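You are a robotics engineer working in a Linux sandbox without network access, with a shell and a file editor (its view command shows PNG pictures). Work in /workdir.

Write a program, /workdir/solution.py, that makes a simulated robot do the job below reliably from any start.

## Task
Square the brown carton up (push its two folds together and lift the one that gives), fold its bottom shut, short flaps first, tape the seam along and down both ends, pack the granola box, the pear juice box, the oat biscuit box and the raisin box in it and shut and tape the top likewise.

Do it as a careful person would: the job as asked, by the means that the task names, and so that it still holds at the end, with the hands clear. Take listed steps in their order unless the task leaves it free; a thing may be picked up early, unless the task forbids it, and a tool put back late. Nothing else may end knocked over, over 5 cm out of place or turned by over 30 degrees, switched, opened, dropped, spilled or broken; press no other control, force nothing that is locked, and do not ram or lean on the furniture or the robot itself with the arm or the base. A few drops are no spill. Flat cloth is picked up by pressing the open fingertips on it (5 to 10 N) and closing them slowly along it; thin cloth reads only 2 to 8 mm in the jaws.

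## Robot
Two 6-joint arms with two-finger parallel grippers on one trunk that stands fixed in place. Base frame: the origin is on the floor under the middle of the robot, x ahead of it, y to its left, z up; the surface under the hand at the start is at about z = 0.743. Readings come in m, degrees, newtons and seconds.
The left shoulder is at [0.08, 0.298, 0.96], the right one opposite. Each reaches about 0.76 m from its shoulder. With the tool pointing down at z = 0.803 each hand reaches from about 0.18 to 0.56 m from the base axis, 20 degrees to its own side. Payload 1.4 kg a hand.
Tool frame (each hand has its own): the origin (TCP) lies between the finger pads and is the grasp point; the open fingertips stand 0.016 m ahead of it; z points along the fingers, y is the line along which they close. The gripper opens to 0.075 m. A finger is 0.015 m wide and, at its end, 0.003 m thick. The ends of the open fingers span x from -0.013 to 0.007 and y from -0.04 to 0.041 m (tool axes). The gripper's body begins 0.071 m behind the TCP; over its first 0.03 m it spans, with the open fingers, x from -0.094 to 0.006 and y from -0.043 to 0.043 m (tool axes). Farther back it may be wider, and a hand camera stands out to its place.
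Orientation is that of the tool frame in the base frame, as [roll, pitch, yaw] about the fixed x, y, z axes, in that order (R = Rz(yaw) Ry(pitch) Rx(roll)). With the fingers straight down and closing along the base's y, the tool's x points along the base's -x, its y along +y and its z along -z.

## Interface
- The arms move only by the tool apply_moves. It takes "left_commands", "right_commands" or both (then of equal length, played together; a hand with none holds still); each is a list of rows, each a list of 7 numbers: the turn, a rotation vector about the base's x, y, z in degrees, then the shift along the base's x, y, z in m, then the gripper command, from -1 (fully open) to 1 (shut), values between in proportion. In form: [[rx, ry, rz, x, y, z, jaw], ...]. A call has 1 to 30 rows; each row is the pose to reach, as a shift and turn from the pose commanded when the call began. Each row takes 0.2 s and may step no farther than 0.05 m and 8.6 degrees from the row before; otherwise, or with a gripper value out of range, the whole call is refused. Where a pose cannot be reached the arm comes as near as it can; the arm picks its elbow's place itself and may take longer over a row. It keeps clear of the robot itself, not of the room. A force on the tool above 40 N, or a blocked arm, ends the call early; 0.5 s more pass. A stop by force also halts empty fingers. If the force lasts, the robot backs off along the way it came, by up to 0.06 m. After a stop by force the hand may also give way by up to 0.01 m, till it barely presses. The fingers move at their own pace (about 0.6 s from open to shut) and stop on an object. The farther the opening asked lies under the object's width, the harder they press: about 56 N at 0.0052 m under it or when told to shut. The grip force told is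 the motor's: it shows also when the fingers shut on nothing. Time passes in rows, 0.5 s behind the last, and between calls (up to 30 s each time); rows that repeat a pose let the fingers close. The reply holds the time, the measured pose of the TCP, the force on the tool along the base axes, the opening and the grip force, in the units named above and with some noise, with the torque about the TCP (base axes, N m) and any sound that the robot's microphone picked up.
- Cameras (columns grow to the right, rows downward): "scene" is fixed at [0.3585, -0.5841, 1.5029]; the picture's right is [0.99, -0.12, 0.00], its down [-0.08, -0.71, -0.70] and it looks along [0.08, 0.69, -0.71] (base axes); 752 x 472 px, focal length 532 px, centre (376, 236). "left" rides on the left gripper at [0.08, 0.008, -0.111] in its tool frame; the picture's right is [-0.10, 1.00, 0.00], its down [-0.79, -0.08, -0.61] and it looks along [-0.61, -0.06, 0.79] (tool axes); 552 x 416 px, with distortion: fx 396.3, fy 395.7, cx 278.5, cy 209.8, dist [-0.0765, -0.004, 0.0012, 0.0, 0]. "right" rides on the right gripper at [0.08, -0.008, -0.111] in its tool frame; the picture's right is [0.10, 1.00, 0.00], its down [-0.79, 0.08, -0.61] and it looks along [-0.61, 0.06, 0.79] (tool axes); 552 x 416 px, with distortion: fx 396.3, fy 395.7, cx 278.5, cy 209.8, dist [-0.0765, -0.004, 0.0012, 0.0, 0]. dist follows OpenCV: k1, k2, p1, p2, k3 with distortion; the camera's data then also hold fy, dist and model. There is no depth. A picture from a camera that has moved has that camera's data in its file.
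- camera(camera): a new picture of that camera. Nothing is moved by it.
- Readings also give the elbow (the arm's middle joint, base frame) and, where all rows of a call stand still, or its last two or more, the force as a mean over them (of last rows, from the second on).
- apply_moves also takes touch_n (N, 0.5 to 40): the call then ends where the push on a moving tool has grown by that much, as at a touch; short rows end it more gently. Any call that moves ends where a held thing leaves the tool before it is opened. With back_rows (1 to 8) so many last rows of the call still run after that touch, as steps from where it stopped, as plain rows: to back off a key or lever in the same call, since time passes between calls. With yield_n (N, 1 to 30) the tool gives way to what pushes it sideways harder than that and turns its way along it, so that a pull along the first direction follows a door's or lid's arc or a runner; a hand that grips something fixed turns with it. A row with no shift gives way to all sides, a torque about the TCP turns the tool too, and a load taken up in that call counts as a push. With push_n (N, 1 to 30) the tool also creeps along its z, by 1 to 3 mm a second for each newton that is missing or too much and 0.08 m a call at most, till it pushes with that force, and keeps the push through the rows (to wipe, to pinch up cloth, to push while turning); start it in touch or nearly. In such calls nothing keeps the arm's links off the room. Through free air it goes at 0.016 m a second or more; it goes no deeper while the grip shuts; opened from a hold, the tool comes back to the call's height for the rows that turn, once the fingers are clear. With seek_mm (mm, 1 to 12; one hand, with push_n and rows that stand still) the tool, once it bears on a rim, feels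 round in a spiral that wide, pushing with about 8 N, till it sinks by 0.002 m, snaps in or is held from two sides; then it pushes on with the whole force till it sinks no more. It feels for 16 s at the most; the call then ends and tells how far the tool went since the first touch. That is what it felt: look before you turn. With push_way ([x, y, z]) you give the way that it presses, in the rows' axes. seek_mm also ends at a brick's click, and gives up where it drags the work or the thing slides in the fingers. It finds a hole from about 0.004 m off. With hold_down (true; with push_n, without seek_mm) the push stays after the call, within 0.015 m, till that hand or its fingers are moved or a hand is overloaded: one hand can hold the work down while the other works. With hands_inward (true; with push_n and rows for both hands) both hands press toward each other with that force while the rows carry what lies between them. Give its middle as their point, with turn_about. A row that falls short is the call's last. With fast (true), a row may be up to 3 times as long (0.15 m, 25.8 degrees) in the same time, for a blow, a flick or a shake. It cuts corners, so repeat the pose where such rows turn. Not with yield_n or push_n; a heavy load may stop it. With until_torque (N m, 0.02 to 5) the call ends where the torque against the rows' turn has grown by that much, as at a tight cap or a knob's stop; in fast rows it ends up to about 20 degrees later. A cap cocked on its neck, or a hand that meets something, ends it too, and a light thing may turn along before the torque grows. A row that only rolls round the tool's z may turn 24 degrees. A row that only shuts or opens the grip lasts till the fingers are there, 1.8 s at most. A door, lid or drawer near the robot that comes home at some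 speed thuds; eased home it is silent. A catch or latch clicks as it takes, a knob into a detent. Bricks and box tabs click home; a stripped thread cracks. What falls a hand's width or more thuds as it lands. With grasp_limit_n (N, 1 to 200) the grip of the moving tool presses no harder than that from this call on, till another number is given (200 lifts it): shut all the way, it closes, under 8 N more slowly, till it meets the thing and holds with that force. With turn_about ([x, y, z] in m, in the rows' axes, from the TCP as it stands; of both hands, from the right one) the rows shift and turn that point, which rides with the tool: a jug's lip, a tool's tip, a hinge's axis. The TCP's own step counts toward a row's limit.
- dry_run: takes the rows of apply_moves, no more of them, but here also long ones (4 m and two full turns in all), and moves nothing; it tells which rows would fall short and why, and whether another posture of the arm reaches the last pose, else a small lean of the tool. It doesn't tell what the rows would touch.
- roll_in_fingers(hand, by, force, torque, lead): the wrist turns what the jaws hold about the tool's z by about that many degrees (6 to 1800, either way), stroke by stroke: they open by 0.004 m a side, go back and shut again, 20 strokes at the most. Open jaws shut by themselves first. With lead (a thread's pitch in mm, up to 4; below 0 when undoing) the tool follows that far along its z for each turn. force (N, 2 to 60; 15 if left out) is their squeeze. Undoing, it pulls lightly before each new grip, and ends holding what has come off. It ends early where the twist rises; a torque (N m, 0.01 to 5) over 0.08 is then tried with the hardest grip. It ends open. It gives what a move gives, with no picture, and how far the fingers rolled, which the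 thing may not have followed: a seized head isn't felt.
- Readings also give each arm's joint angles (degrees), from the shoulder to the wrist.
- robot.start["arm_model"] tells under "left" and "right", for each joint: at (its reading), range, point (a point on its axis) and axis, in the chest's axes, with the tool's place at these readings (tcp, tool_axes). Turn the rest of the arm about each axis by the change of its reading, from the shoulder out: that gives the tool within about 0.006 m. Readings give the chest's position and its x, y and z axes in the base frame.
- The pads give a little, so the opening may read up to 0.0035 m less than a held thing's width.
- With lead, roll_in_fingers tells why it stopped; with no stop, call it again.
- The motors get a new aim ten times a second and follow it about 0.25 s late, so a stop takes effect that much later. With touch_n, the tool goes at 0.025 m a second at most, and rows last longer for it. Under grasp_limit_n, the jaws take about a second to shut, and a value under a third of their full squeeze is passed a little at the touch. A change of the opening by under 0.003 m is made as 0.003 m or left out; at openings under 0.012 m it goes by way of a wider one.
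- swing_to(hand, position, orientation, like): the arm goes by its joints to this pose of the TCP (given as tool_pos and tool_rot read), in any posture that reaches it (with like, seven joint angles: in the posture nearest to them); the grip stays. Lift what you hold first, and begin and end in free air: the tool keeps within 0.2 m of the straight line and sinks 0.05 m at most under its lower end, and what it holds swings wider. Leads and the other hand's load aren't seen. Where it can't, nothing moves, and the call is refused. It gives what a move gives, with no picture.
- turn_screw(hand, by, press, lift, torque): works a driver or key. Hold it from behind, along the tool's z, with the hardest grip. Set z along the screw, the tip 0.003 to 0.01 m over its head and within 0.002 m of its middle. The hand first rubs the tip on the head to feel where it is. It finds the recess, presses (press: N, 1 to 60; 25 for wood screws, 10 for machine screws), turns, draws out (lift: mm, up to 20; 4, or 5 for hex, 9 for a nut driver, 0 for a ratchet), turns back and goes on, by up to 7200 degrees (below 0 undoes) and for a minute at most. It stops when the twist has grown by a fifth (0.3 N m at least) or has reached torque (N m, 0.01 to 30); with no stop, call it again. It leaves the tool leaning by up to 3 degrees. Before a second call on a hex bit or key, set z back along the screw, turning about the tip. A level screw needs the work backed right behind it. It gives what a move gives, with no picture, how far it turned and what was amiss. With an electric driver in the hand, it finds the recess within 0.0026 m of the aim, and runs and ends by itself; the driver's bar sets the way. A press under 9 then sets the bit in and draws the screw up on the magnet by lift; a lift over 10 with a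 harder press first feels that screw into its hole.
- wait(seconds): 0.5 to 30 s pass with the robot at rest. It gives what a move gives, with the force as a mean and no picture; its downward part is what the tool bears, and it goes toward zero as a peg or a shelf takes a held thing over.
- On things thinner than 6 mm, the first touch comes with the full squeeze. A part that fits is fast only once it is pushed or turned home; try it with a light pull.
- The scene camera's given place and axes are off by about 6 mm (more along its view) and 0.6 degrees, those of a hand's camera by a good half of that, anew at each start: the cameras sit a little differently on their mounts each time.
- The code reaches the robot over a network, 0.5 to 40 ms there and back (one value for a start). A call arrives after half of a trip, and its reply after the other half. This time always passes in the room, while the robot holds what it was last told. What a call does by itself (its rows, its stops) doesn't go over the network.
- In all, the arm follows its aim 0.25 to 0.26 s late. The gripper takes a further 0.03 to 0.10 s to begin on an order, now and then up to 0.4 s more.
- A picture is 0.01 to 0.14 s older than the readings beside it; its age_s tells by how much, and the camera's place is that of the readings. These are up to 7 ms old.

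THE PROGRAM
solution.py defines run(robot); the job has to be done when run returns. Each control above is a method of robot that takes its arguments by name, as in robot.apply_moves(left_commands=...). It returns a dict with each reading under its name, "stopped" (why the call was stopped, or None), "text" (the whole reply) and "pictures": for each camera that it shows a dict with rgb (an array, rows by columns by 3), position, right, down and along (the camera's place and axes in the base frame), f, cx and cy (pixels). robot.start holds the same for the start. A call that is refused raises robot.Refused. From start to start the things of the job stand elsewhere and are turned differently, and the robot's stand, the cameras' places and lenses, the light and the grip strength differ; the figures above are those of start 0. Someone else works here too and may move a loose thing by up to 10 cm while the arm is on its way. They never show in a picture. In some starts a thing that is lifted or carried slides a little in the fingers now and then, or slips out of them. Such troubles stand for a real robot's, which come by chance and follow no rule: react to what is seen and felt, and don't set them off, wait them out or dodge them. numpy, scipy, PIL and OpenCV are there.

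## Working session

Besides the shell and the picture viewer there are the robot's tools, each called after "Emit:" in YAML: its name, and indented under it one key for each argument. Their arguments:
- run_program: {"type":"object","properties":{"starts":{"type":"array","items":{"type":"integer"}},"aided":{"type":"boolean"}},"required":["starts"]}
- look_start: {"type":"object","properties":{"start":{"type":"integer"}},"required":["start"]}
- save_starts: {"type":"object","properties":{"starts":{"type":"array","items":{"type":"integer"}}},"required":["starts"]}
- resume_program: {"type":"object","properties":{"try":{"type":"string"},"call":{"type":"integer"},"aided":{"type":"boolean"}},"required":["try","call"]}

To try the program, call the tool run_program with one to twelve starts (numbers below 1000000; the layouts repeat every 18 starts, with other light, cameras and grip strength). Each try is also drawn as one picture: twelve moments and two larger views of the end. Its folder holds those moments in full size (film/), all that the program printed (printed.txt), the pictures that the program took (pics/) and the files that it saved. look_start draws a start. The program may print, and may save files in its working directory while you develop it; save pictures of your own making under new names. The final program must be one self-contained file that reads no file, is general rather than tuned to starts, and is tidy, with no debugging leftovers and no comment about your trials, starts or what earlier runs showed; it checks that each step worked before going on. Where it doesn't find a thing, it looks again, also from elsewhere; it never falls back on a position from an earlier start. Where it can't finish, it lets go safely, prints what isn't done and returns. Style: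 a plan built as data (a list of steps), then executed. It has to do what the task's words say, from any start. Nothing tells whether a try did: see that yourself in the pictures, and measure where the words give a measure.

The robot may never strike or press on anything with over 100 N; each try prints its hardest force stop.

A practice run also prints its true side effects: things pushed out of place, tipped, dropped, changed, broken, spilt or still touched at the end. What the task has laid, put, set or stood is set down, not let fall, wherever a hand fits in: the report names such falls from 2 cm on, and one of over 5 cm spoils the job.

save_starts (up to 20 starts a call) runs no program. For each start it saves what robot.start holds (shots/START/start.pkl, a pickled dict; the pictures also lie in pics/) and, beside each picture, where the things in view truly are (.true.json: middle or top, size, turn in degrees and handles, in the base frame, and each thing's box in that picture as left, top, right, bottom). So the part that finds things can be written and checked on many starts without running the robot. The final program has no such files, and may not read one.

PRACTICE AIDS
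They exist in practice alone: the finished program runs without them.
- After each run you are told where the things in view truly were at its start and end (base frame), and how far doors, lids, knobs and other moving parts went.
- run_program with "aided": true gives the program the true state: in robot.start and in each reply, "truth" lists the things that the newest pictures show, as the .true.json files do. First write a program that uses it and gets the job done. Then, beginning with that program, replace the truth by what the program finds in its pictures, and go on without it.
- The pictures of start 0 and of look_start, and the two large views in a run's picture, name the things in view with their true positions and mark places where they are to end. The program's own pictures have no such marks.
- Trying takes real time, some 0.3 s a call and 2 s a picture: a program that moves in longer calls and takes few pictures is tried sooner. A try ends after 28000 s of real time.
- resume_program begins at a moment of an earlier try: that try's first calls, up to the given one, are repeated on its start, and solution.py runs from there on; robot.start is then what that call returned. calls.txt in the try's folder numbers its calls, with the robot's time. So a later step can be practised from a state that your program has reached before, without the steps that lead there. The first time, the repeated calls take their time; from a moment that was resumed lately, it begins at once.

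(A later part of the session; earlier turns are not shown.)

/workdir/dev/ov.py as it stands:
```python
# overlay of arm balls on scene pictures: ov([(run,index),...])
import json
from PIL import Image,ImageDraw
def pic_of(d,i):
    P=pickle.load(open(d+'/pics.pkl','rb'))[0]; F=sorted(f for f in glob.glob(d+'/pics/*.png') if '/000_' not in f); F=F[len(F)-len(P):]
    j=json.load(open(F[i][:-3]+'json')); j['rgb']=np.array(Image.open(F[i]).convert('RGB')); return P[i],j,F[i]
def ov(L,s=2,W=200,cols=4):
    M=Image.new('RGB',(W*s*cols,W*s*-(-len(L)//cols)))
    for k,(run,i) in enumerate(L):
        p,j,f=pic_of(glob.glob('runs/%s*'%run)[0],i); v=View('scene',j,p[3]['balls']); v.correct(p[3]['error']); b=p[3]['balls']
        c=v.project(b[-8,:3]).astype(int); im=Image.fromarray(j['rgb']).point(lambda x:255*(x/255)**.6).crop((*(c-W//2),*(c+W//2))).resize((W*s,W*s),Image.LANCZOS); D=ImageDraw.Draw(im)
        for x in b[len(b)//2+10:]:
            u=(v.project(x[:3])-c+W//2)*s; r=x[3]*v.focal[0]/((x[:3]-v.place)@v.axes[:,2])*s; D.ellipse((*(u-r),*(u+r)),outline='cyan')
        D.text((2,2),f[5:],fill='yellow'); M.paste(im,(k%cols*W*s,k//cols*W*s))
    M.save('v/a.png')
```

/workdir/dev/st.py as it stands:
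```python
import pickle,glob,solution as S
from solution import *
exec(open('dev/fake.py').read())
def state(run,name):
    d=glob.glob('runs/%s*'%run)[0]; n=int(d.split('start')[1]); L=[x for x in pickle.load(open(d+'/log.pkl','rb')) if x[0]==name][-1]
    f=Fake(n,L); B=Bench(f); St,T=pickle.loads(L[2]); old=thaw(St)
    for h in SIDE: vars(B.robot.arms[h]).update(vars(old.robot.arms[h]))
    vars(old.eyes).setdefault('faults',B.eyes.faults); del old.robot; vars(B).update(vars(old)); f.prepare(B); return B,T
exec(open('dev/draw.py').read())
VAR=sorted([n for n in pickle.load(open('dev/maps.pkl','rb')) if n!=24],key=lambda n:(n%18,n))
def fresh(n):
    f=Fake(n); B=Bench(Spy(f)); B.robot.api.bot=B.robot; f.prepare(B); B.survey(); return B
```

```bash
cd /workdir && cat src/f_bench.py src/j_handle.py src/y_plan.py
```

```text
# ---------------------------------------------------------------- the bench: what is where

NOMINAL_TABLE = 0.74
CAMERAS = ('left', 'right', 'scene')
# The stops of a look round: where the left and the right arm point, and how far the wrists are bent down.
TOUR = [(50, 45, 85), (20, 15, 85), (-10, -20, 85), (-35, -55, 85), (-60, -85, 85), (15, -55, 62), (-20, -10, 62), (-42, 30, 85)]


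class Bench:
    """The robot, its eyes and what they have found."""

    def __init__(self, api):
        self.robot, self.eyes = Robot(api), Eyes()
        self.things, self.table, self.carton, self.gun_home = {}, None, None, None
        self.z = NOMINAL_TABLE
        self.last_seen = None                      # the carton as the latest pictures showed it
        self.held = {}                             # for a thing in the jaws: the hand and its grasp
        self.packed = {}                           # the boxes in the carton, in the carton's axes

    def imagined(self, *boxes):
        """A copy to try things out on, with no boxes on the table but those given."""
        bench = copy.copy(self)
        bench.robot = copy.copy(self.robot)
        bench.robot.arms = {hand: copy.copy(arm) for hand, arm in self.robot.arms.items()}
        bench.things = {thing.name: thing for thing in (*self.things.values(), *boxes)
                        if thing.name not in BOXES or any(thing is box for box in boxes)}
        return bench

    def loose_boxes(self):
        return sorted((self.things[name] for name in BOXES if name in self.things),
                      key=lambda box: norm(box.place - ARM_BASE['left']))

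    def from_edge(self, points):
        """How far inside the table's outline points lie."""
        return np.min(self.table.size[:2] / 2 - np.abs((points - self.table.centre) @ self.table.R)[..., :2], axis=-1)

    def free_round(self, carton, on_table=True):
        """How far a carton stays from the things on the table and from toppling off it."""
        feet = carton.place + turned(Rz(carton.yaw), direction(np.arange(0, 360, 90)) * vec(0.07, carton.half_extent()[1], 0))
        return min(self.from_edge(feet).min() + 0.01 if on_table else 1.0,
                   distance_to(self.surroundings()[1:], carton.outline() + 0.02 * UP).min())

    def surroundings(self, *without):
        """Blocks for the table and the things on it, apart from the carton."""
        top = Block(vec(0.5, 0, self.z - 0.25), np.eye(3), vec(3, 3, 0.5), touchable=True)
        return [top] + [block for name, thing in self.things.items() if name not in without for block in thing.blocks()]

    def obstacles(self, *without):
        carton = self.carton.blocks() if self.carton else []
        return self.surroundings(*without) + [replace(block, touchable=False) for block in carton]

    def view(self, camera):
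        robot = self.robot
        balls = [np.c_[arm.balls(arm.q)[:2]] for hand, arm in robot.arms.items() if hand != camera]
        hand = (inverse(camera, *robot.reading(camera))[0], robot.opening(camera)) if camera in SIDE else ()
        view = View(camera, robot.picture(camera), np.vstack(balls), *hand)
        view.tones -= self.eyes.white[camera]
        self.eyes.adjust(view)
        return view

    def lookout(self, hand, target, aside=0.0):
        """A pose high above the table from which a hand's camera sees the target past its fingers."""
        azimuth = heading(target - ARM_BASE[hand]) + aside
        arm = self.robot.arms[hand]
        aims = arm.aim_at(really(hand, vec(azimuth, -15, np.arange(72, 114, 3), 85, 0, 0), arm.offsets))
        sight = unit(target - aims.p - aims.R @ CAMERA)
        return aims[np.argmax(np.sum(sight * (aims.R @ vec(-0.48, 0, 0.88)), axis=-1))]

    def resting(self, hand):
        return self.lookout(hand, vec(0.3, 0.65 * SIDE[hand], self.z))

    def tour(self, obstacles):
        """Pictures of the whole table, each time from slightly different places."""
        robot, views, aside = self.robot, [], self.robot.random.uniform(-5, 5)
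        for stop, (*azimuths, wrist) in enumerate(TOUR):
            robot.travel(obstacles, 0.0, **{hand: robot.arms[hand].aim_at(vec(azimuth + aside, -8, 103, wrist, 0, 0))
                                            for hand, azimuth in zip(SIDE, azimuths)})
            views += [self.view(camera) for camera in (SIDE if stop % 4 else CAMERAS)]
        return views

    def survey(self):
        """Look the whole table over, and learn how the cameras and the hands are off."""
        self.eyes = Eyes()
        things, self.table = self.eyes.survey(self.tour(self.obstacles()), self.z)
        missing = [name for name in (FLAT, GUN, *BOXES) if name not in things]
        if missing:
            raise Failed(f'not found: {", ".join(missing)}')
        flat = things.pop(FLAT)
        self.things, self.z, self.gun_home = things, flat.place[2], things[GUN]
        self.carton = self.last_seen = Carton(flat.place, wrap(flat.yaw + 90))
        for hand, arm in self.robot.arms.items():
            arm.offsets = self.eyes.faults[hand][6:]
            arm.start_from(arm.command.p, arm.command.R)

    def fit_carton(self, views, guess, doubt):
        if not guess.flat:
            return guess.fitted(views, doubt, self.eyes.doubt(views))
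        (flat,), fit = self.eyes.fit_things(views, [Thing(FLAT, guess.place, guess.yaw - 90)], doubt[:2])
        return replace(guess, place=flat.place, yaw=flat.yaw + 90), fit

    def glance(self, doubt, guesses=None, flaps=()):
        """Find the carton in pictures taken from where the hands are; the flaps named may stand at any angle."""
        def best(attempts, credit=1.0):
            for attempt in attempts:
                carton, fit = self.fit_carton(views, *attempt)
                results.append((credit * fit.evidence * fit.support, carton, fit))
            return max(results, key=lambda result: result[0])[1:]

        views, results = [self.view(camera) for camera in CAMERAS], []
        guesses = (guesses or [self.carton]) + ([] if self.last_seen.tip == self.carton.tip else [self.last_seen])
        carton, fit = best((guess, doubt) for guess in guesses)
        for guess in {guess.tip: guess for guess in guesses[::-1]}.values():
            if fit.support < (0.62 if carton.flat else 0.5):
                carton, fit = best((replace(guess, place=guess.place + vec(x, y, 0), yaw=guess.yaw + turn), (0.025, 10, *doubt[2:]))
                                   for x, y, turn in itertools.product((-0.07, 0, 0.07), (-0.07, 0, 0.07), (-20, 0, 20)))
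        for name in flaps:
            carton, fit = best([(carton.folded(**{name: angle}), (0.004, 1, 1, 5)) for angle in np.arange(-15.0, 91, 15)], 0.96)
        if fit.support < 0.38:
            raise Failed('the carton does not look as expected')
        self.carton = self.last_seen = replace(carton, place=carton.place * LEVEL + self.z * UP)
        for view, error in zip(views, fit.errors):
            view.correct(error)
        return views, fit

    def look(self, doubt=(0.02, 6, 2, 6), guesses=None, flaps=()):
        """Draw both hands back and find the carton."""
        self.robot.travel(self.obstacles(), FULL_OPENING, **{hand: self.lookout(hand, self.carton.centre) for hand in SIDE})
        return self.glance(doubt, guesses, flaps)

    def spot(self, name, views):
        """Whether a thing is found in some pictures."""
        known = self.things[name]
        for view in views:
            view.ignore(self.carton.panels()[:0 if self.carton.flat else None])
        thing = self.eyes.locate(views, name, self.z, known)
        if thing:
            self.things[name] = Thing(name, thing.place * LEVEL + self.z * UP,
                                      known.yaw + wrap(thing.yaw - known.yaw, 360 if name == GUN else 180))
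        return thing is not None

    def search(self, name):
        """Whether a thing is found anywhere on the table."""
        return self.spot(name, self.tour(self.obstacles(name)))


# ---------------------------------------------------------------- picking things up and putting them down

@dataclass
class Grasp:
    """The tool's pose in the frame of the thing that it holds."""
    p: np.ndarray
    R: np.ndarray

    def __getitem__(self, index):
        return Grasp(self.p[index], self.R[index])

    def on(self, place, yaw):
        return Aim(place + turned(Rz(yaw), self.p), Rz(yaw) @ self.R, point=ZERO)

    def in_tool(self, point):
        return (point - self.p) @ self.R


def jaws_for(name):
    """How wide the jaws read on a thing, how far they open for it and how hard they may press."""
    if name == GUN:
        return HANDLE_SIZE[1], 0.06, 200
    return SIZE[name][1] - 0.003, FULL_OPENING, 12


def load_of(name, grasp):
    """A held thing's weight, its centre of mass and the balls that cover it, in the tool frame."""
    if name == GUN:
        balls = [(ROLL, 0.06, 0.015), (ROLLER + vec(-0.016, 0.01, 0), 0.034, 0.04),
                 (HANDLE - 0.04 * EX, 0.025, 0.02), (HANDLE + 0.01 * EX, 0.025, 0.02)]
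        weight, middle = 3.5, vec(0.02, 0, ROLL[2])
    else:
        length, width, height = SIZE[name]
        balls = [(vec(x * (length - height), y * (width - height), height) / 2, height / 2 + 0.002, 0.025)
                 for x in (-1, 0, 1) for y in (-1, 1)]
        weight, middle = 0.8, height / 2 * UP
    return weight, grasp.in_tool(middle), [(*grasp.in_tool(centre), radius, leeway) for centre, radius, leeway in balls]


def lifted(aim):
    return aim.shifted(0.055 * UP - 0.01 * aim.R[..., 2])


def ease_of(bench, hand, thing, grasp):
    """The room to spare for taking a thing with a grasp, or for putting it down."""
    aim, obstacles = grasp.on(thing.place, thing.yaw), bench.obstacles(thing.name)
    return bench.robot.comfort(hand, [(aim, obstacles), (lifted(aim), obstacles)], jaws_for(thing.name)[1])


def hover_over(bench, hand, aim):
    """A pose near a grasp from which the hand's camera looks down on what is to be grasped."""
    rise, back, lean = combinations((0.07, 0.1, 0.13, 0.17, 0.21), np.arange(12) * 0.03, range(-30, 51, 10))
    aims = Aim(aim.p + rise[:, None] * UP + back[:, None] * unit(aim.R[:, 0] * LEVEL), aim.R @ Ry(lean), point=ZERO)
    sight = unit(aim.p - aims.p - aims.R @ CAMERA)
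    poor = norm(sight - aims.R @ vec(-0.5, 0, 0.866)) + np.maximum(sight[:, 2] + 0.75, 0)
    spare = bench.robot.comfort(hand, [(aims, bench.obstacles())], FULL_OPENING)
    merit = np.minimum(spare, ENOUGH) + 10 * np.minimum(spare, 0.008)
    return aims[np.argmax(merit - 0.03 * poor - 0.05 * np.abs(rise - 0.1) - 0.02 * back)]


def look_at(bench, hand, name, aim=None):
    """Find a thing from close by; where it is not in sight, search for it."""
    place = bench.things[name].place
    aim = aim or Aim(place + 0.03 * UP, slant(heading(place - ARM_BASE[hand]), 60))
    poses = {OTHER[hand]: bench.resting(OTHER[hand]), hand: hover_over(bench, hand, aim)}
    bench.robot.travel(bench.obstacles(), jaws_for(name)[1], **poses)
    if not bench.spot(name, [bench.view(hand), bench.view('scene')]):
        if not bench.search(name):
            raise Failed(f'the {name} is not found')
        bench.robot.travel(bench.obstacles(), jaws_for(name)[1], **poses)


def still_there(bench, thing):
    """Make sure that a thing which a hand is about to touch was last seen where the plan has it."""
    seen = bench.things[thing.name]
    if norm(seen.place - thing.place) > 0.024 or abs(seen.yaw - thing.yaw) > 10:
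        raise Failed(f'the {thing.name} has been moved')
    return seen


def sits_in_jaws(bench, hand, name):
    return abs(bench.robot.opening(hand) - jaws_for(name)[0]) < 0.005


def let_go(bench, name, opening=None):
    hand, _ = bench.held.pop(name)
    bench.robot.arms[hand].carry()
    bench.robot.grip(**{hand: opening or jaws_for(name)[1]})


def pick_up(bench, hand, name, grasp):
    """Look at a thing closely, take it with a grasp and lift it off the table."""
    robot, thing = bench.robot, bench.things[name]
    _, opening, squeeze = jaws_for(name)
    look_at(bench, hand, name, grasp.on(thing.place, thing.yaw))
    thing = still_there(bench, thing)
    aim = grasp.on(thing.place, thing.yaw)
    robot.travel(bench.obstacles(name), **{hand: lifted(aim)})
    robot.settle(hand)
    bench.spot(name, [bench.view(hand), bench.view('scene')])
    still_there(bench, thing)
    robot.move(step=0.005, touch=20, **{hand: aim})
    robot.grip(squeeze, **{hand: 0.0})
    if not sits_in_jaws(bench, hand, name):
        robot.grip(**{hand: opening})
        raise Failed(f'the {name} does not sit in the jaws')
    robot.arms[hand].carry(*load_of(name, grasp))
    bench.held[name] = hand, grasp
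    robot.move(step=0.02, **{hand: lifted(aim)})


def lower(robot, hand, down):
    """Lower a held thing toward an aim until something bears it."""
    above = robot.aim(hand)
    for share in np.linspace(0, 1, above.rows_to(down, 0.013, 90) + 1)[1:]:
        robot.move(step=0.007, **{hand: above.toward(down, share)})
        if (robot.place(hand) - robot.aim(hand).p)[2] > 0.012:
            return


def put_down(bench, hand, grasp, goal):
    """Set the held thing down as `goal` and let it go."""
    robot, aim = bench.robot, grasp.on(goal.place, goal.yaw)
    robot.travel(bench.obstacles(goal.name), pace=0.7, **{hand: lifted(aim)})
    robot.settle(hand)
    robot.move(step=0.008, rest=2, **{hand: aim.shifted(-0.002 * UP)})
    bench.things[goal.name] = goal
    let_go(bench, goal.name)
    robot.move(**{hand: lifted(aim)})


# ---------------------------------------------------------------- the plan

ATTEMPTS = 10


def back_off(bench, hand):
    """Draw a hand out of whatever it is at, always toward more room."""
    robot = bench.robot
    obstacles = bench.surroundings(*bench.held) + (bench.carton.blocks(solid=False) if bench.carton else [])
    aims = [robot.aim(hand).shifted(ZERO)]
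    ways = unit(vec(*combinations((-1, 0, 1), (-1, 0, 1), (0.1, 1))))
    for _ in range(8):
        options = aims[-1].shifted(0.025 * ways)
        spare = robot.comfort(hand, [(options, obstacles, robot.arms[OTHER[hand]].q)])
        best = np.argmax(spare + 0.01 * ways @ (UP - options.R[:, 2]) - (robot.arms[hand].joints(options)[1] < 0))
        if robot.arms[hand].joints(options[best])[1] < 0:
            break
        aims.append(options[best])
        if spare[best] > 0.055:
            break
    robot.relax(hand)
    robot.move(step=0.012, **{hand: aims})


def recover(bench):
    """After a mishap: draw back, put down what is still held, and find what has moved."""
    robot, carton = bench.robot, bench.carton
    over_opening = carton and carton.based and not carton.tip and carton.footprint().distance(robot.place('left')) < 0.03
    for hand, arm in robot.arms.items():
        if not arm.weight and 0.001 < robot.opening(hand) < 0.045:
            robot.grip(**{hand: robot.opening(hand) + 0.03})
        back_off(bench, hand)
    for name, (hand, grasp) in list(bench.held.items()):
        if robot.opening(hand) > 0.015:
            put_down(bench, hand, grasp, bench.things[name])
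        else:
            let_go(bench, name)
            if not bench.search(name) and name in BOXES and over_opening:
                note_packed(bench, name)
    if carton:
        unsure = [name for name, angle in carton.flaps.items() if angle < 75 and not carton.tip]
        bench.look(guesses=[carton, carton.sprung()], flaps=unsure)


def look_round(bench):
    bench.survey()


def clear_hands(bench):
    robot = bench.robot
    for name, (hand, _) in list(bench.held.items()):
        lower(robot, hand, robot.aim(hand).shifted((bench.z + 0.02 - robot.aim(hand).tcp[2]) * UP))
        let_go(bench, name)
        back_off(bench, hand)
    robot.travel(bench.obstacles(), FULL_OPENING, **{hand: bench.resting(hand) for hand in SIDE})


PLAN = [('look the table over', look_round),
        ('square the carton up', square_up),
        ('stand it up, bottom uppermost', stand_up),
        ('fold the short bottom flaps', fold_short_flaps),
        ('fold the long bottom flaps', fold_long_flaps),
        ('tape the bottom', tape_seam),
        ('turn the carton over', turn_over),
        *(('pack a box', pack_a_box) for _ in BOXES),
        ('fold the short top flaps', fold_short_flaps),
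        ('fold the long top flaps', fold_long_flaps),
        ('tape the top', tape_seam),
        ('put the tape gun back', put_gun_back),
        ('draw the hands clear', clear_hands)]


def works(bench, what, action):
    try:
        action(bench)
    except (Failed, ValueError, bench.robot.api.Refused) as mishap:
        print(f'{what}: {mishap}')
        return False
    return True


def carry_out(bench, what, action):
    for _ in range(ATTEMPTS):
        if works(bench, what, action):
            return True
        if not any(works(bench, 'recover', recover) for _ in range(3)):
            break
    return False


def run(robot):
    bench = Bench(robot)
    for i, step in enumerate(PLAN):
        if not carry_out(bench, *step):
            works(bench, *PLAN[-1])
            print('Not done:', '; '.join(what for what, _ in PLAN[i:-1]))
            return
```

```bash
cd /workdir && cat mk.py && cat dev/spots.py && cat sum.py
```

```text
import sys,pickle,glob,json,zlib,os,numpy as np
# [UNTIL=mark] mk.py exp START | mk.py exp runNo[_startN] markName  -> solution.py (experiment) + offline reach check; prints the call to resume from
s=''.join(open(f).read() for f in sorted(glob.glob('src/[a-y]_*.py')))+open('dev/harness.py').read()+''.join(open('dev/%s.py'%e).read() for e in sys.argv[1].split(','))
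L=None
if len(sys.argv)>3:
    d=glob.glob('runs/%s*'%sys.argv[2])[0]; n=int(d.split('start')[1])
    L=[x for x in pickle.load(open(d+'/log.pkl','rb')) if x[0]==sys.argv[3]][-1]
    c=[l.split() for l in open(d+'/calls.txt') if l[0].isdigit()]
    print(d,[x[0] for x in c if abs(float(x[1])-L[1])<0.11 and x[3]!='camera'])
    s+='\nSTATE=%r\n'%((os.environ.get('AS',L[0]),zlib.compress(L[2])),)
else: n=int(sys.argv[2])
if os.environ.get('UNTIL'): s+='\nUNTIL=%r\n'%os.environ['UNTIL']
open('solution.py','w').write(s)
if os.environ.get('NOFAKE'): sys.exit()
import solution as S
exec(open('dev/fake.py').read())
S.run(Fake(n,L))
exec(open('dev/st.py').read()); exec(open('dev/ov.py').read())
CAMAX=np.array([[-0.10, -0.79, -0.61], [1.0, -0.08, -0.06], [0.0, -0.61, 0.79]])
def q_of(h,j):
    st=_ST; R0=Rotation.from_euler('xyz',st[h+'_tool_rot'],degrees=True).as_matrix(); ax=lambda j:np.array([j[k] for k in ('right','down','along')],float).T; j0=st['pictures'][h]
    A=CAMAX*(vec(1, SIDE[h], 1)[:, None] * vec(SIDE[h], 1, 1)); U,_,W=np.linalg.svd(ax(j)@A.T); R=U@W
    return inverse(h,vec(*j['position'])-R@vec(.08,.008*SIDE[h],-.111),R)[0]
_ST=pickle.load(open('shots/0/start.pkl','rb'))
def raw_view(d,i):
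    p,j,f=pic_of(d,i); m=p[3]; v=View(p[0],j,m['balls'],(m['read'] if 'read' in m else q_of(p[0],j)) if p[0] in SIDE else None,m['op']); v.rgb=j['rgb']; v.truth=p[2]; v.meta=m; v.t=p[1]; v.j=j; return v
def view_of(d,i,eyes=None):
    v=raw_view(d,i); m=v.meta
    if eyes: v.tones-=eyes.white[v.camera]; eyes.adjust(v)
    else: v.tones-=m['white']; v.correct(m['error'])
    return v
def true_thing(T,name,z):
    x=T[{GUN:'red tape gun'}.get(name,name)]; return Thing(name,vec(*x['centre'][:2],z),x['yaw'])
def draw(v,sets,scale=1):
    im=Image.fromarray(v.rgb).point(lambda x:255*(x/255)**.8); im=im.resize((im.width*scale,im.height*scale)); D=ImageDraw.Draw(im)
    for P,c in sets:
        for q in v.project(P): D.polygon([tuple((u+.5)*scale) for u in q],outline=c)
    return im
import sys,glob,re
# sum.py [runNo] : one paragraph per start
n=sys.argv[1] if len(sys.argv)>1 else sorted(glob.glob('runs/*'))[-1][5:8]
for d in sorted(glob.glob('runs/%s*'%n),key=lambda d:int(d.split('start')[1])):
    o=[]
    try: L=open(d+'/out.txt').read().split('\n')
    except OSError: print(d,'no out.txt'); continue
    for l in L:
        if l.startswith('== mark rec'): pass
        elif l.startswith('== mark'): w=l.split(); o.append('%s@%.0f'%(w[2],float(w[3])))
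        elif '!!' in l:
            if re.sub(r"heard: |snap|rip|[\[\]', ]",'',l.split(' ',6)[6]): o.append('{%s}'%l.strip()[3:150].replace('apply_moves ',''))
        elif l and not l.startswith(' ') and '| z ' not in l: o.append('<%s>'%l.split(': ',1)[-1][:110])
        elif 'no give' in l: o.append('nogive')
    print(d[5:],' '.join(o),'\n')
```

```bash
cd /workdir && cat dev/harness.py && grep -n "spot" runs/109_start50/out.txt | grep -i gun; grep -n "spot" runs/109_start44/out.txt | grep -i gun;  grep -n "spot" runs/109_start38/out.txt | grep -i gun; cat dev/st.py dev/ov.py
```

```text
# ---- experiment harness
import os as _os, pickle as _pk, io as _io, contextlib as _cl, traceback as _tb, time as _time, zlib as _zl
np.set_printoptions(precision=3, suppress=True, linewidth=170)
def freeze(x):
    if isinstance(x,dict): return {k:freeze(v) for k,v in x.items() if k not in ('api','pictures') and not callable(v)}
    if isinstance(x,(list,tuple)): return type(x)(freeze(v) for v in x)
    if type(x).__name__ in ('Bench','Robot','Arm','Aim','Eyes','Thing','Carton','Block','View','Fit','Grasp'): return {'__c':type(x).__name__,**freeze({k:v for k,v in vars(x).items() if k not in ('tones','free')})}
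    return x
def thaw(x):
    if isinstance(x,(list,tuple)): return type(x)(thaw(v) for v in x)
    if not isinstance(x,dict): return x
    d={k:thaw(v) for k,v in x.items() if k!='__c'}
    if '__c' not in x: return d
    o=object.__new__(globals()[x['__c']]); vars(o).update(d); return o
class Spy:
    """logs calls, keeps truth"""
    def __init__(s,api):
        s.api=api; s.Refused=api.Refused; s.start=api.start; s.T={}; s.fresh={}; s.now={}; s.log=[]; s.bot=None; s.verbose=False; s.pics=[]; s.looks=[]; s.fake=type(api).__name__=='Fake'
        if 'left_tool_pos' not in s.start: s.start=api.wait(seconds=0.5)
        s.note(s.start); s.t=s.start['time_s']
    def note(s,r):
        s.fresh={x['name']:x for x in r.get('truth') or []}; s.T.update(s.fresh)
    def camera(s,**k):
        r=s.api.camera(**k); s.note(r); s.now.update(s.fresh); s.pics.append([k['camera'],s.t,dict(s.fresh)]); return r
    def __getattr__(s,n):
        def f(**k):
            r=getattr(s.api,n)(**k); s.t=r.get('time_s',s.t); s.now={}
            ex=[l for l in r['text'].split('\n') if not l.startswith(('left_','right_','chest','time_s','left joints','right joints','stops so far'))]
            if ex and 'heard: rip' not in ex[0]: print('   !! %.1f'%s.t,n,ex)
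            if n=='apply_moves' and s.verbose and not s.fake:
                for h in SIDE:
                    if h+'_commands' in k:
                        a=s.bot.arms[h]; s.bot.reply=r; p=s.bot.place(h)
                        print('  t=%.1f'%s.t,h[0],p,'err',((p-a.aim.p)*1000).round(),'F',np.round(r[h+'_wrist_force']),'op',r[h+'_opening'])
            return r
        return f
def mark(B,name):
    a=B.robot.api; a.log.append((name,a.t,_pk.dumps((freeze(B),a.T)))); print('== mark',name,a.t,'cpu %.0f'%(_time.process_time()-_T0))
def truth_of(T,c):
    """true centre (xy), yaw, skew near the believed carton c"""
    g=lambda n:T.get('brown carton'+n); P=lambda n:vec(*g(n)['centre']); o={}
    for a,b in (('',' back wall'),(' left wall',' right wall')):
        if g(a) and g(b): o['p']=(P(a)+P(b))/2
    for n in (' left wall',' right wall'):
        if g(n) and 'now' in g(n): o['wall']=g(n)['now']
    if g(' back wall') and 'wall' not in o: o['wall']=180-g(' back wall')['now']
    for n in (' front top flap',' back top flap',' front bottom flap',' back bottom flap'):
        if g(n) and 'axis' in g(n): o['yaw']=c.yaw+wrap(heading(vec(*g(n)['axis']))-90-c.yaw,180)
    if 'p' not in o and 'yaw' in o:
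        for n in (' left wall',' right wall'):
            if g(n): d=direction(o['yaw']+90); o['p']=P(n)-d*np.sign((P(n)-c.centre)@d)*0.12
    return o
def flaps_of(T): return ' '.join('%s=%g'%(''.join(w[0] for w in n.split()[2:4]),round(t['now'])) for n,t in sorted(T.items()) if 'now' in t and abs(t['now'])>1.5 and 'flap' in n)
def report(B,fit=None):
    a=B.robot.api; c=B.carton; o=truth_of(a.now,c)
    print('   %s#%d t=%.0f'%('see' if fit else 'peek',len(a.pics),a.t),*((c.place[:2],'yaw %.0f skew %.0f'%(c.yaw,c.skew),' '.join('%s%.0f'%(k[0],v) for k,v in c.flaps.items()),'sup %.2f/%d'%(fit.support,fit.evidence)) if fit else ()),
          '| err',((c.centre-o['p'])*1000).round() if 'p' in o else '?','%.0f'%(c.yaw-o['yaw']) if 'yaw' in o else '?','wall',o.get('wall'),flaps_of(a.now))
def peek(B,*cams):
    if B.robot.api.fake: return
    for c in cams or ('scene',): B.view(c)
    report(B)
_view=Bench.view
def _v(B,camera):
    v=_view(B,camera); a=B.robot.api; a.pics[-1].append(dict(op=B.robot.opening(camera) if camera in SIDE else 0,balls=v.balls,white=B.eyes.white[camera].copy(),error=v.error_from(B.eyes.faults[camera]),faults=B.eyes.faults[camera],read=v.read,carton=freeze(B.carton),things=freeze(B.things))); return v
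Bench.view=_v
_glance=Bench.glance
def _g(B,*a,**k):
    api=B.robot.api
    if api.fake: return [],Fit(0,np.zeros((3,6)),1,100)
    api.looks.append((len(api.pics),freeze((B.carton,a,k)))); fit=None
    try: views,fit=_glance(B,*a,**k)
    finally: report(B,fit)
    return views,fit
Bench.glance=_g
def errs_of(B,only=None):
    T=B.robot.api.T; o=[]
    for n,t in B.things.items():
        if only and n!=only: continue
        x=T.get({GUN:'red tape gun'}.get(n,n))
        if x: o.append('%s %.0f,%.0f,%.0f'%(n[:4],*(t.place-vec(*x['centre']))[:2]*1000,wrap(t.yaw-x['yaw'],180 if 'box' in n else 360)))
    return ' | '.join(o)+''.join(' | z %.0f'%((B.z-x['foot_top_z'][0])*1000) for n,x in T.items() if 'pear' in n)
def run(api):
    global _T0; _T0=_time.process_time()
    spy=Spy(api); B=Bench(spy); f=_io.StringIO(); done=None
    if 'STATE' in globals():
        done,blob=STATE; S,T=_pk.loads(_zl.decompress(blob)); spy.T={**T,**spy.T}; old=thaw(S)
        for h in SIDE: vars(B.robot.arms[h]).update(vars(old.robot.arms[h]))
        vars(old).setdefault('last_seen',old.carton); del old.robot; vars(old).pop('stations',0); vars(B).update(vars(old))
    spy.bot=B.robot; globals()['_B']=B
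    if spy.fake: api.prepare(B)
    with _cl.redirect_stdout(f):
        try: main(B,done)
        except Exception: print(''.join([l[:170]+'\n' for l in _tb.format_exc().splitlines() if l.strip(' ~^')][-7:]))
        mark(B,'end')
    if spy.fake: print(f.getvalue()[-int(_os.environ.get('V',1500)):] if 'V' in _os.environ or 'Error' in f.getvalue() or 'Failed' in f.getvalue() else 'kinematics ok, cpu %.0f'%(_time.process_time()-_T0)); return
    open('out.txt','w').write(f.getvalue()); _pk.dump(spy.log,open('log.pkl','wb')); _pk.dump((spy.pics,spy.looks),open('pics.pkl','wb'))
NAMES='survey square stand shorts longs tape flip pack1 pack2 pack3 pack4 shorts2 longs2 tape2 home clear'.split()
def main(B,done):
    for n,step in list(zip(NAMES,PLAN))[NAMES.index(done)+1 if done in NAMES else 0:]:
        if not carry_out(B,*step): print('GAVE UP (Failed) at',n); break
        mark(B,n)
        if n=='survey': print(errs_of(B),*[a.offsets.round(1) for a in B.robot.arms.values()]); report(B)
        if n==globals().get('UNTIL'): break

def roller_report(r,m,miss):
    B=r.bench; a=B.robot.api
    if a.fake: return
    if m[2]%90==0: B.view('left'); B.view('scene')
    R=B.carton.R; o=truth_of(a.now,B.carton); mm=lambda v:(v@R*1000).round().astype(int); g=a.now.get('red tape gun'); p,Rr=forward('right',B.robot.posture('right'))
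    print('   roll',m,'miss',mm(miss),'felt',mm(r.felt),'trim',mm(r.trim),'moved',mm(o['p']-B.carton.centre) if 'p' in o else '','%.0f'%(o.get('yaw',np.nan)-B.carton.yaw),
          'gun',mm(vec(*g['centre'])-p-Rr@TAPING.in_tool(vec(0,0,.029))) if g else '',' '.join(x for x in flaps_of(a.now).split() if x[-3:]!='=90'),B.robot.heard[getattr(r,'n',0):].replace('heard:','')); r.n=len(B.robot.heard)
def felt(r,h):
    a=r.arms[h]; q=inverse(h,*r.reading(h))[0]; lag=inverse(h,a.command.p,a.command.R)[0]-q
    J=np.array([lean_for(h,q,e,a.aim.point) for e in np.eye(3)]).T
    return np.linalg.lstsq(J/friction(q)[:,None],lag/friction(q),rcond=None)[0]
def tips(B,*x):
    c=B.carton; o=truth_of(B.robot.api.now,c); p0=o.get('p',c.centre); r=B.robot
    if not r.api.fake: print('      ',np.round(x,1),' | '.join('%s at %s miss %s F %s'%(h[0],(((r.place(h)-p0)@c.R-UP*HEIGHT/2)*1000).round(),((r.place(h)-r.aim(h).p)@c.R*1000).round(),(felt(r,h)@c.R).round(1)) for h in SIDE))

def folds_report(what):
    B=_B; r=B.robot; c=B.carton
    if r.api.fake: return
    B.view('scene'); B.view('left'); T=r.api.now; R=Rz(c.yaw); f=T.get('brown carton'); o=truth_of(T,c)
    print('    ',what,'#%d'%len(r.api.pics),' | '.join('%s %s F %s'%(h[0],((r.place(h)-c.place)@R*1000).round(),(felt(r,h)@R).round()) for h in SIDE),'span %.0f'%(1000*norm(r.place('left')-r.place('right'))),
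          'true',((o['p']-c.place)@R*1000).round() if 'p' in o else '?','%.0f'%(o.get('yaw',np.nan)-c.yaw),o.get('wall'))
def packed_report(B):
    T=B.robot.api.now
    print('     packed:',*['%s %s yaw %.0f tilt %s |'%(n[:4],((vec(*T[n]['centre'])-B.carton.centre)@B.carton.R*1000).round(),wrap(T[n]['yaw']-B.carton.yaw-90,180),T[n].get('tilt')) for n in B.packed if n in T])

def traced(name,say,after=False):
    f=globals()[name]
    def g(*a,**k):
        if not after: print('  >',name,say(*a))
        r=f(*a,**k)
        if after: print('  >',name,say(r,*a))
        return r
    globals()[name]=g
_at=lambda t:'(%.2f %.2f %.0f)'%(*t.place[:2],t.yaw)
_gr=lambda g:'off %.3f dip %.0f'%(g.p[0],np.degrees(np.arcsin(-g.R[2,2])))
traced('choose_station',lambda r,B,u,f,s,*_:'%s -> %s spare %.3f %s'%(_at(B.carton),_at(r[0]),f(B.imagined(),r[0]),s or ''),True)
traced('plan_shift',lambda r,B,g:'%s -> %s'%(_at(B.carton),_at(r[1][-1])),True)
traced('drag',lambda B,b,h,a,*r:'%s %s -> %s %s z %s nx %.2f'%(b.name,_at(B.things[b.name]),_at(b),h,a.R[:,2].round(2),a.R[2,0]))
traced('pick_up',lambda B,h,n,g:'%s %s %s'%(n,_at(B.things[n]),_gr(g)))
traced('pinch_flap',lambda B,h,b,p:'%s at %s z %s x %s'%(h,((p.p-B.carton.centre)@B.carton.R*1000).round(),(p.R[:,2]@B.carton.R).round(2),(p.R[:,0]@B.carton.R).round(2)))
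traced('put_down',lambda B,h,g,t:_at(t))
_recover=recover
def recover(B):
    a=B.robot.api; k=sum(n.startswith('fail') for n,*_ in a.log)+1
    mark(B,'fail%d'%k); _recover(B); mark(B,'rec%d'%k)

_spot=Bench.spot
def _s(B,name,views):
    r=_spot(B,name,views); print('   spot',r,errs_of(B,name)); return r
Bench.spot=_s
_reaches=Roller.reaches
def _r(r,m):
    aim,f=r.at(*m),r.felt; ok=_reaches(r,m); B=r.bench
    if not B.robot.api.fake:
        mm=lambda v:(v@B.carton.R*1000).round().astype(int)
        print('   roll',m,ok,'miss',mm(B.robot.place('right')-aim.p-f),'felt',mm(r.felt),'trim',mm(r.trim),'FL',np.round(B.robot.reply['left_wrist_force']),B.robot.heard[getattr(r,'n',0):].replace('heard:','')); r.n=len(B.robot.heard)
    return ok
Roller.reaches=_r
_sight=Roller.sight
def _si(r):
    p=r.point; _sight(r); print('      sight',((r.bench.robot.aim('right').R@(r.point-p))@r.bench.carton.R*1000).round())
Roller.sight=_si
traced('tape_contrast',lambda r,*a:' '.join('%d'%round(100*x) for x in r),True)
_pack=pack_a_box
def _p(B):
    _pack(B)
    if not B.robot.api.fake: packed_report(B)
PLAN=[(w,_p if f is _pack else f) for w,f in PLAN]
import pickle,glob,solution as S
from solution import *
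exec(open('dev/fake.py').read())
def state(run,name):
    d=glob.glob('runs/%s*'%run)[0]; n=int(d.split('start')[1]); L=[x for x in pickle.load(open(d+'/log.pkl','rb')) if x[0]==name][-1]
    f=Fake(n,L); B=Bench(f); St,T=pickle.loads(L[2]); old=thaw(St)
    for h in SIDE: vars(B.robot.arms[h]).update(vars(old.robot.arms[h]))
    vars(old.eyes).setdefault('faults',B.eyes.faults); del old.robot; vars(B).update(vars(old)); f.prepare(B); return B,T
exec(open('dev/draw.py').read())
VAR=sorted([n for n in pickle.load(open('dev/maps.pkl','rb')) if n!=24],key=lambda n:(n%18,n))
def fresh(n):
    f=Fake(n); B=Bench(Spy(f)); B.robot.api.bot=B.robot; f.prepare(B); B.survey(); return B
# overlay of arm balls on scene pictures: ov([(run,index),...])
import json
from PIL import Image,ImageDraw
def pic_of(d,i):
    P=pickle.load(open(d+'/pics.pkl','rb'))[0]; F=sorted(f for f in glob.glob(d+'/pics/*.png') if '/000_' not in f); F=F[len(F)-len(P):]
    j=json.load(open(F[i][:-3]+'json')); j['rgb']=np.array(Image.open(F[i]).convert('RGB')); return P[i],j,F[i]
def ov(L,s=2,W=200,cols=4):
    M=Image.new('RGB',(W*s*cols,W*s*-(-len(L)//cols)))
    for k,(run,i) in enumerate(L):
        p,j,f=pic_of(glob.glob('runs/%s*'%run)[0],i); v=View('scene',j,p[3]['balls']); v.correct(p[3]['error']); b=p[3]['balls']
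        c=v.project(b[-8,:3]).astype(int); im=Image.fromarray(j['rgb']).point(lambda x:255*(x/255)**.6).crop((*(c-W//2),*(c+W//2))).resize((W*s,W*s),Image.LANCZOS); D=ImageDraw.Draw(im)
        for x in b[len(b)//2+10:]:
            u=(v.project(x[:3])-c+W//2)*s; r=x[3]*v.focal[0]/((x[:3]-v.place)@v.axes[:,2])*s; D.ellipse((*(u-r),*(u+r)),outline='cyan')
        D.text((2,2),f[5:],fill='yellow'); M.paste(im,(k%cols*W*s,k//cols*W*s))
    M.save('v/a.png')
```

```bash
cd /workdir && python3 mk.py p 14; for s in 50 44 38; do echo == $s; grep -n -E "spot.* tape|pick_up tape|fail|tape gun" runs/109_start$s/out.txt | cut -c1-160; done
```

```text
kinematics ok, cpu 22
== 50
38:  > pick_up tape gun (0.55 -0.50 341) off -0.080 dip 80
39:   spot True tape 6,-2,-0 | z 0
40:   spot True tape 6,-4,0 | z 0
42:  > pick_up tape gun (0.40 -0.52 20) off -0.060 dip 80
43:   spot True tape 4,2,-0 | z 0
44:   spot True tape -155,-97,179 | z 0
45:tape the bottom: the tape gun has been moved
46:== mark fail1 377.6 cpu 33
50:  > pick_up tape gun (0.24 -0.62 200) off -0.060 dip 80
51:   spot False tape -155,-97,179 | z 0
52:   spot True tape 5,2,1 | z 0
53:tape the bottom: the tape gun has been moved
54:== mark fail2 432.4 cpu 38
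58:  > pick_up tape gun (0.40 -0.52 22) off -0.060 dip 80
59:   spot True tape 4,3,-0 | z 0
60:   spot True tape 5,1,-0 | z 0
157:  > pick_up tape gun (0.40 -0.52 21) off -0.060 dip 80
158:   spot True tape 3,2,1 | z -7
159:   spot True tape 4,1,1 | z -7
186:  > pick_up tape gun (0.40 -0.52 21) off -0.080 dip 80
187:   spot True tape 6,1,0 | z -7
188:   spot True tape 13,4,0 | z -7
== 44
9:== mark fail1 47.6 cpu 18
21:== mark fail2 123.7 cpu 21
52:  > pick_up tape gun (0.50 -0.56 5) off -0.080 dip 80
53:   spot True tape 3,-1,-0 | z 2
54:   spot True tape 4,-1,-1 | z 2
56:  > pick_up tape gun (0.40 -0.52 20) off -0.060 dip 80
57:   spot True tape 3,1,-1 | z 2
58:   spot True tape 4,2,-0 | z 2
82:== mark fail3 531.7 cpu 40
83:   spot True tape -2,2,1 | z 2
87:  > drag tape gun (0.57 -0.55 76) -> (0.51 -0.52 76) right z [ 0.45 -0.22 -0.87] nx -0.00
88:   spot True tape -1,3,-1 | z 2
89:   spot True tape 26,58,130 | z 2
90:   spot True tape -2,6,0 | z 2
91:  > drag tape gun (0.53 -0.53 75) -> (0.46 -0.53 75) right z [ 0.16 -0.08 -0.98] nx -0.00
92:   spot True tape 0,6,-0 | z 2
93:   spot True tape -3,2,1 | z 2
94:   spot True tape -2,1,1 | z 2
95:   spot True tape -2,4,-0 | z 2
96:  > pick_up tape gun (0.47 -0.53 78) off -0.080 dip 90
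97:   spot True tape -1,7,0 | z 2
98:   spot True tape 0,6,-1 | z 2
100:  > pick_up tape gun (0.40 -0.52 20) off -0.060 dip 80
101:   spot True tape 2,1,0 | z 2
102:   spot True tape 5,1,1 | z 2
203:  > pick_up tape gun (0.40 -0.53 20) off -0.060 dip 80
204:   spot True tape 3,1,0 | z -4
205:   spot True tape 4,1,0 | z -4
233:  > pick_up tape gun (0.40 -0.53 19) off -0.080 dip 80
234:   spot True tape 5,1,0 | z -4
235:   spot True tape 5,1,0 | z -4
== 38
40:  > pick_up tape gun (0.49 -0.60 10) off -0.080 dip 80
41:   spot True tape 19,2,1 | z -2
42:   spot True tape 17,1,0 | z -2
44:  > pick_up tape gun (0.40 -0.52 20) off -0.060 dip 80
45:   spot True tape 5,4,1 | z -2
46:   spot True tape 7,5,1 | z -2
140:  > pick_up tape gun (0.39 -0.53 21) off -0.060 dip 80
141:   spot True tape 5,5,1 | z -9
142:   spot True tape 5,4,1 | z -9
170:  > pick_up tape gun (0.39 -0.52 21) off -0.080 dip 80
171:   spot True tape 12,4,1 | z -9
172:   spot True tape 15,2,1 | z -9
```

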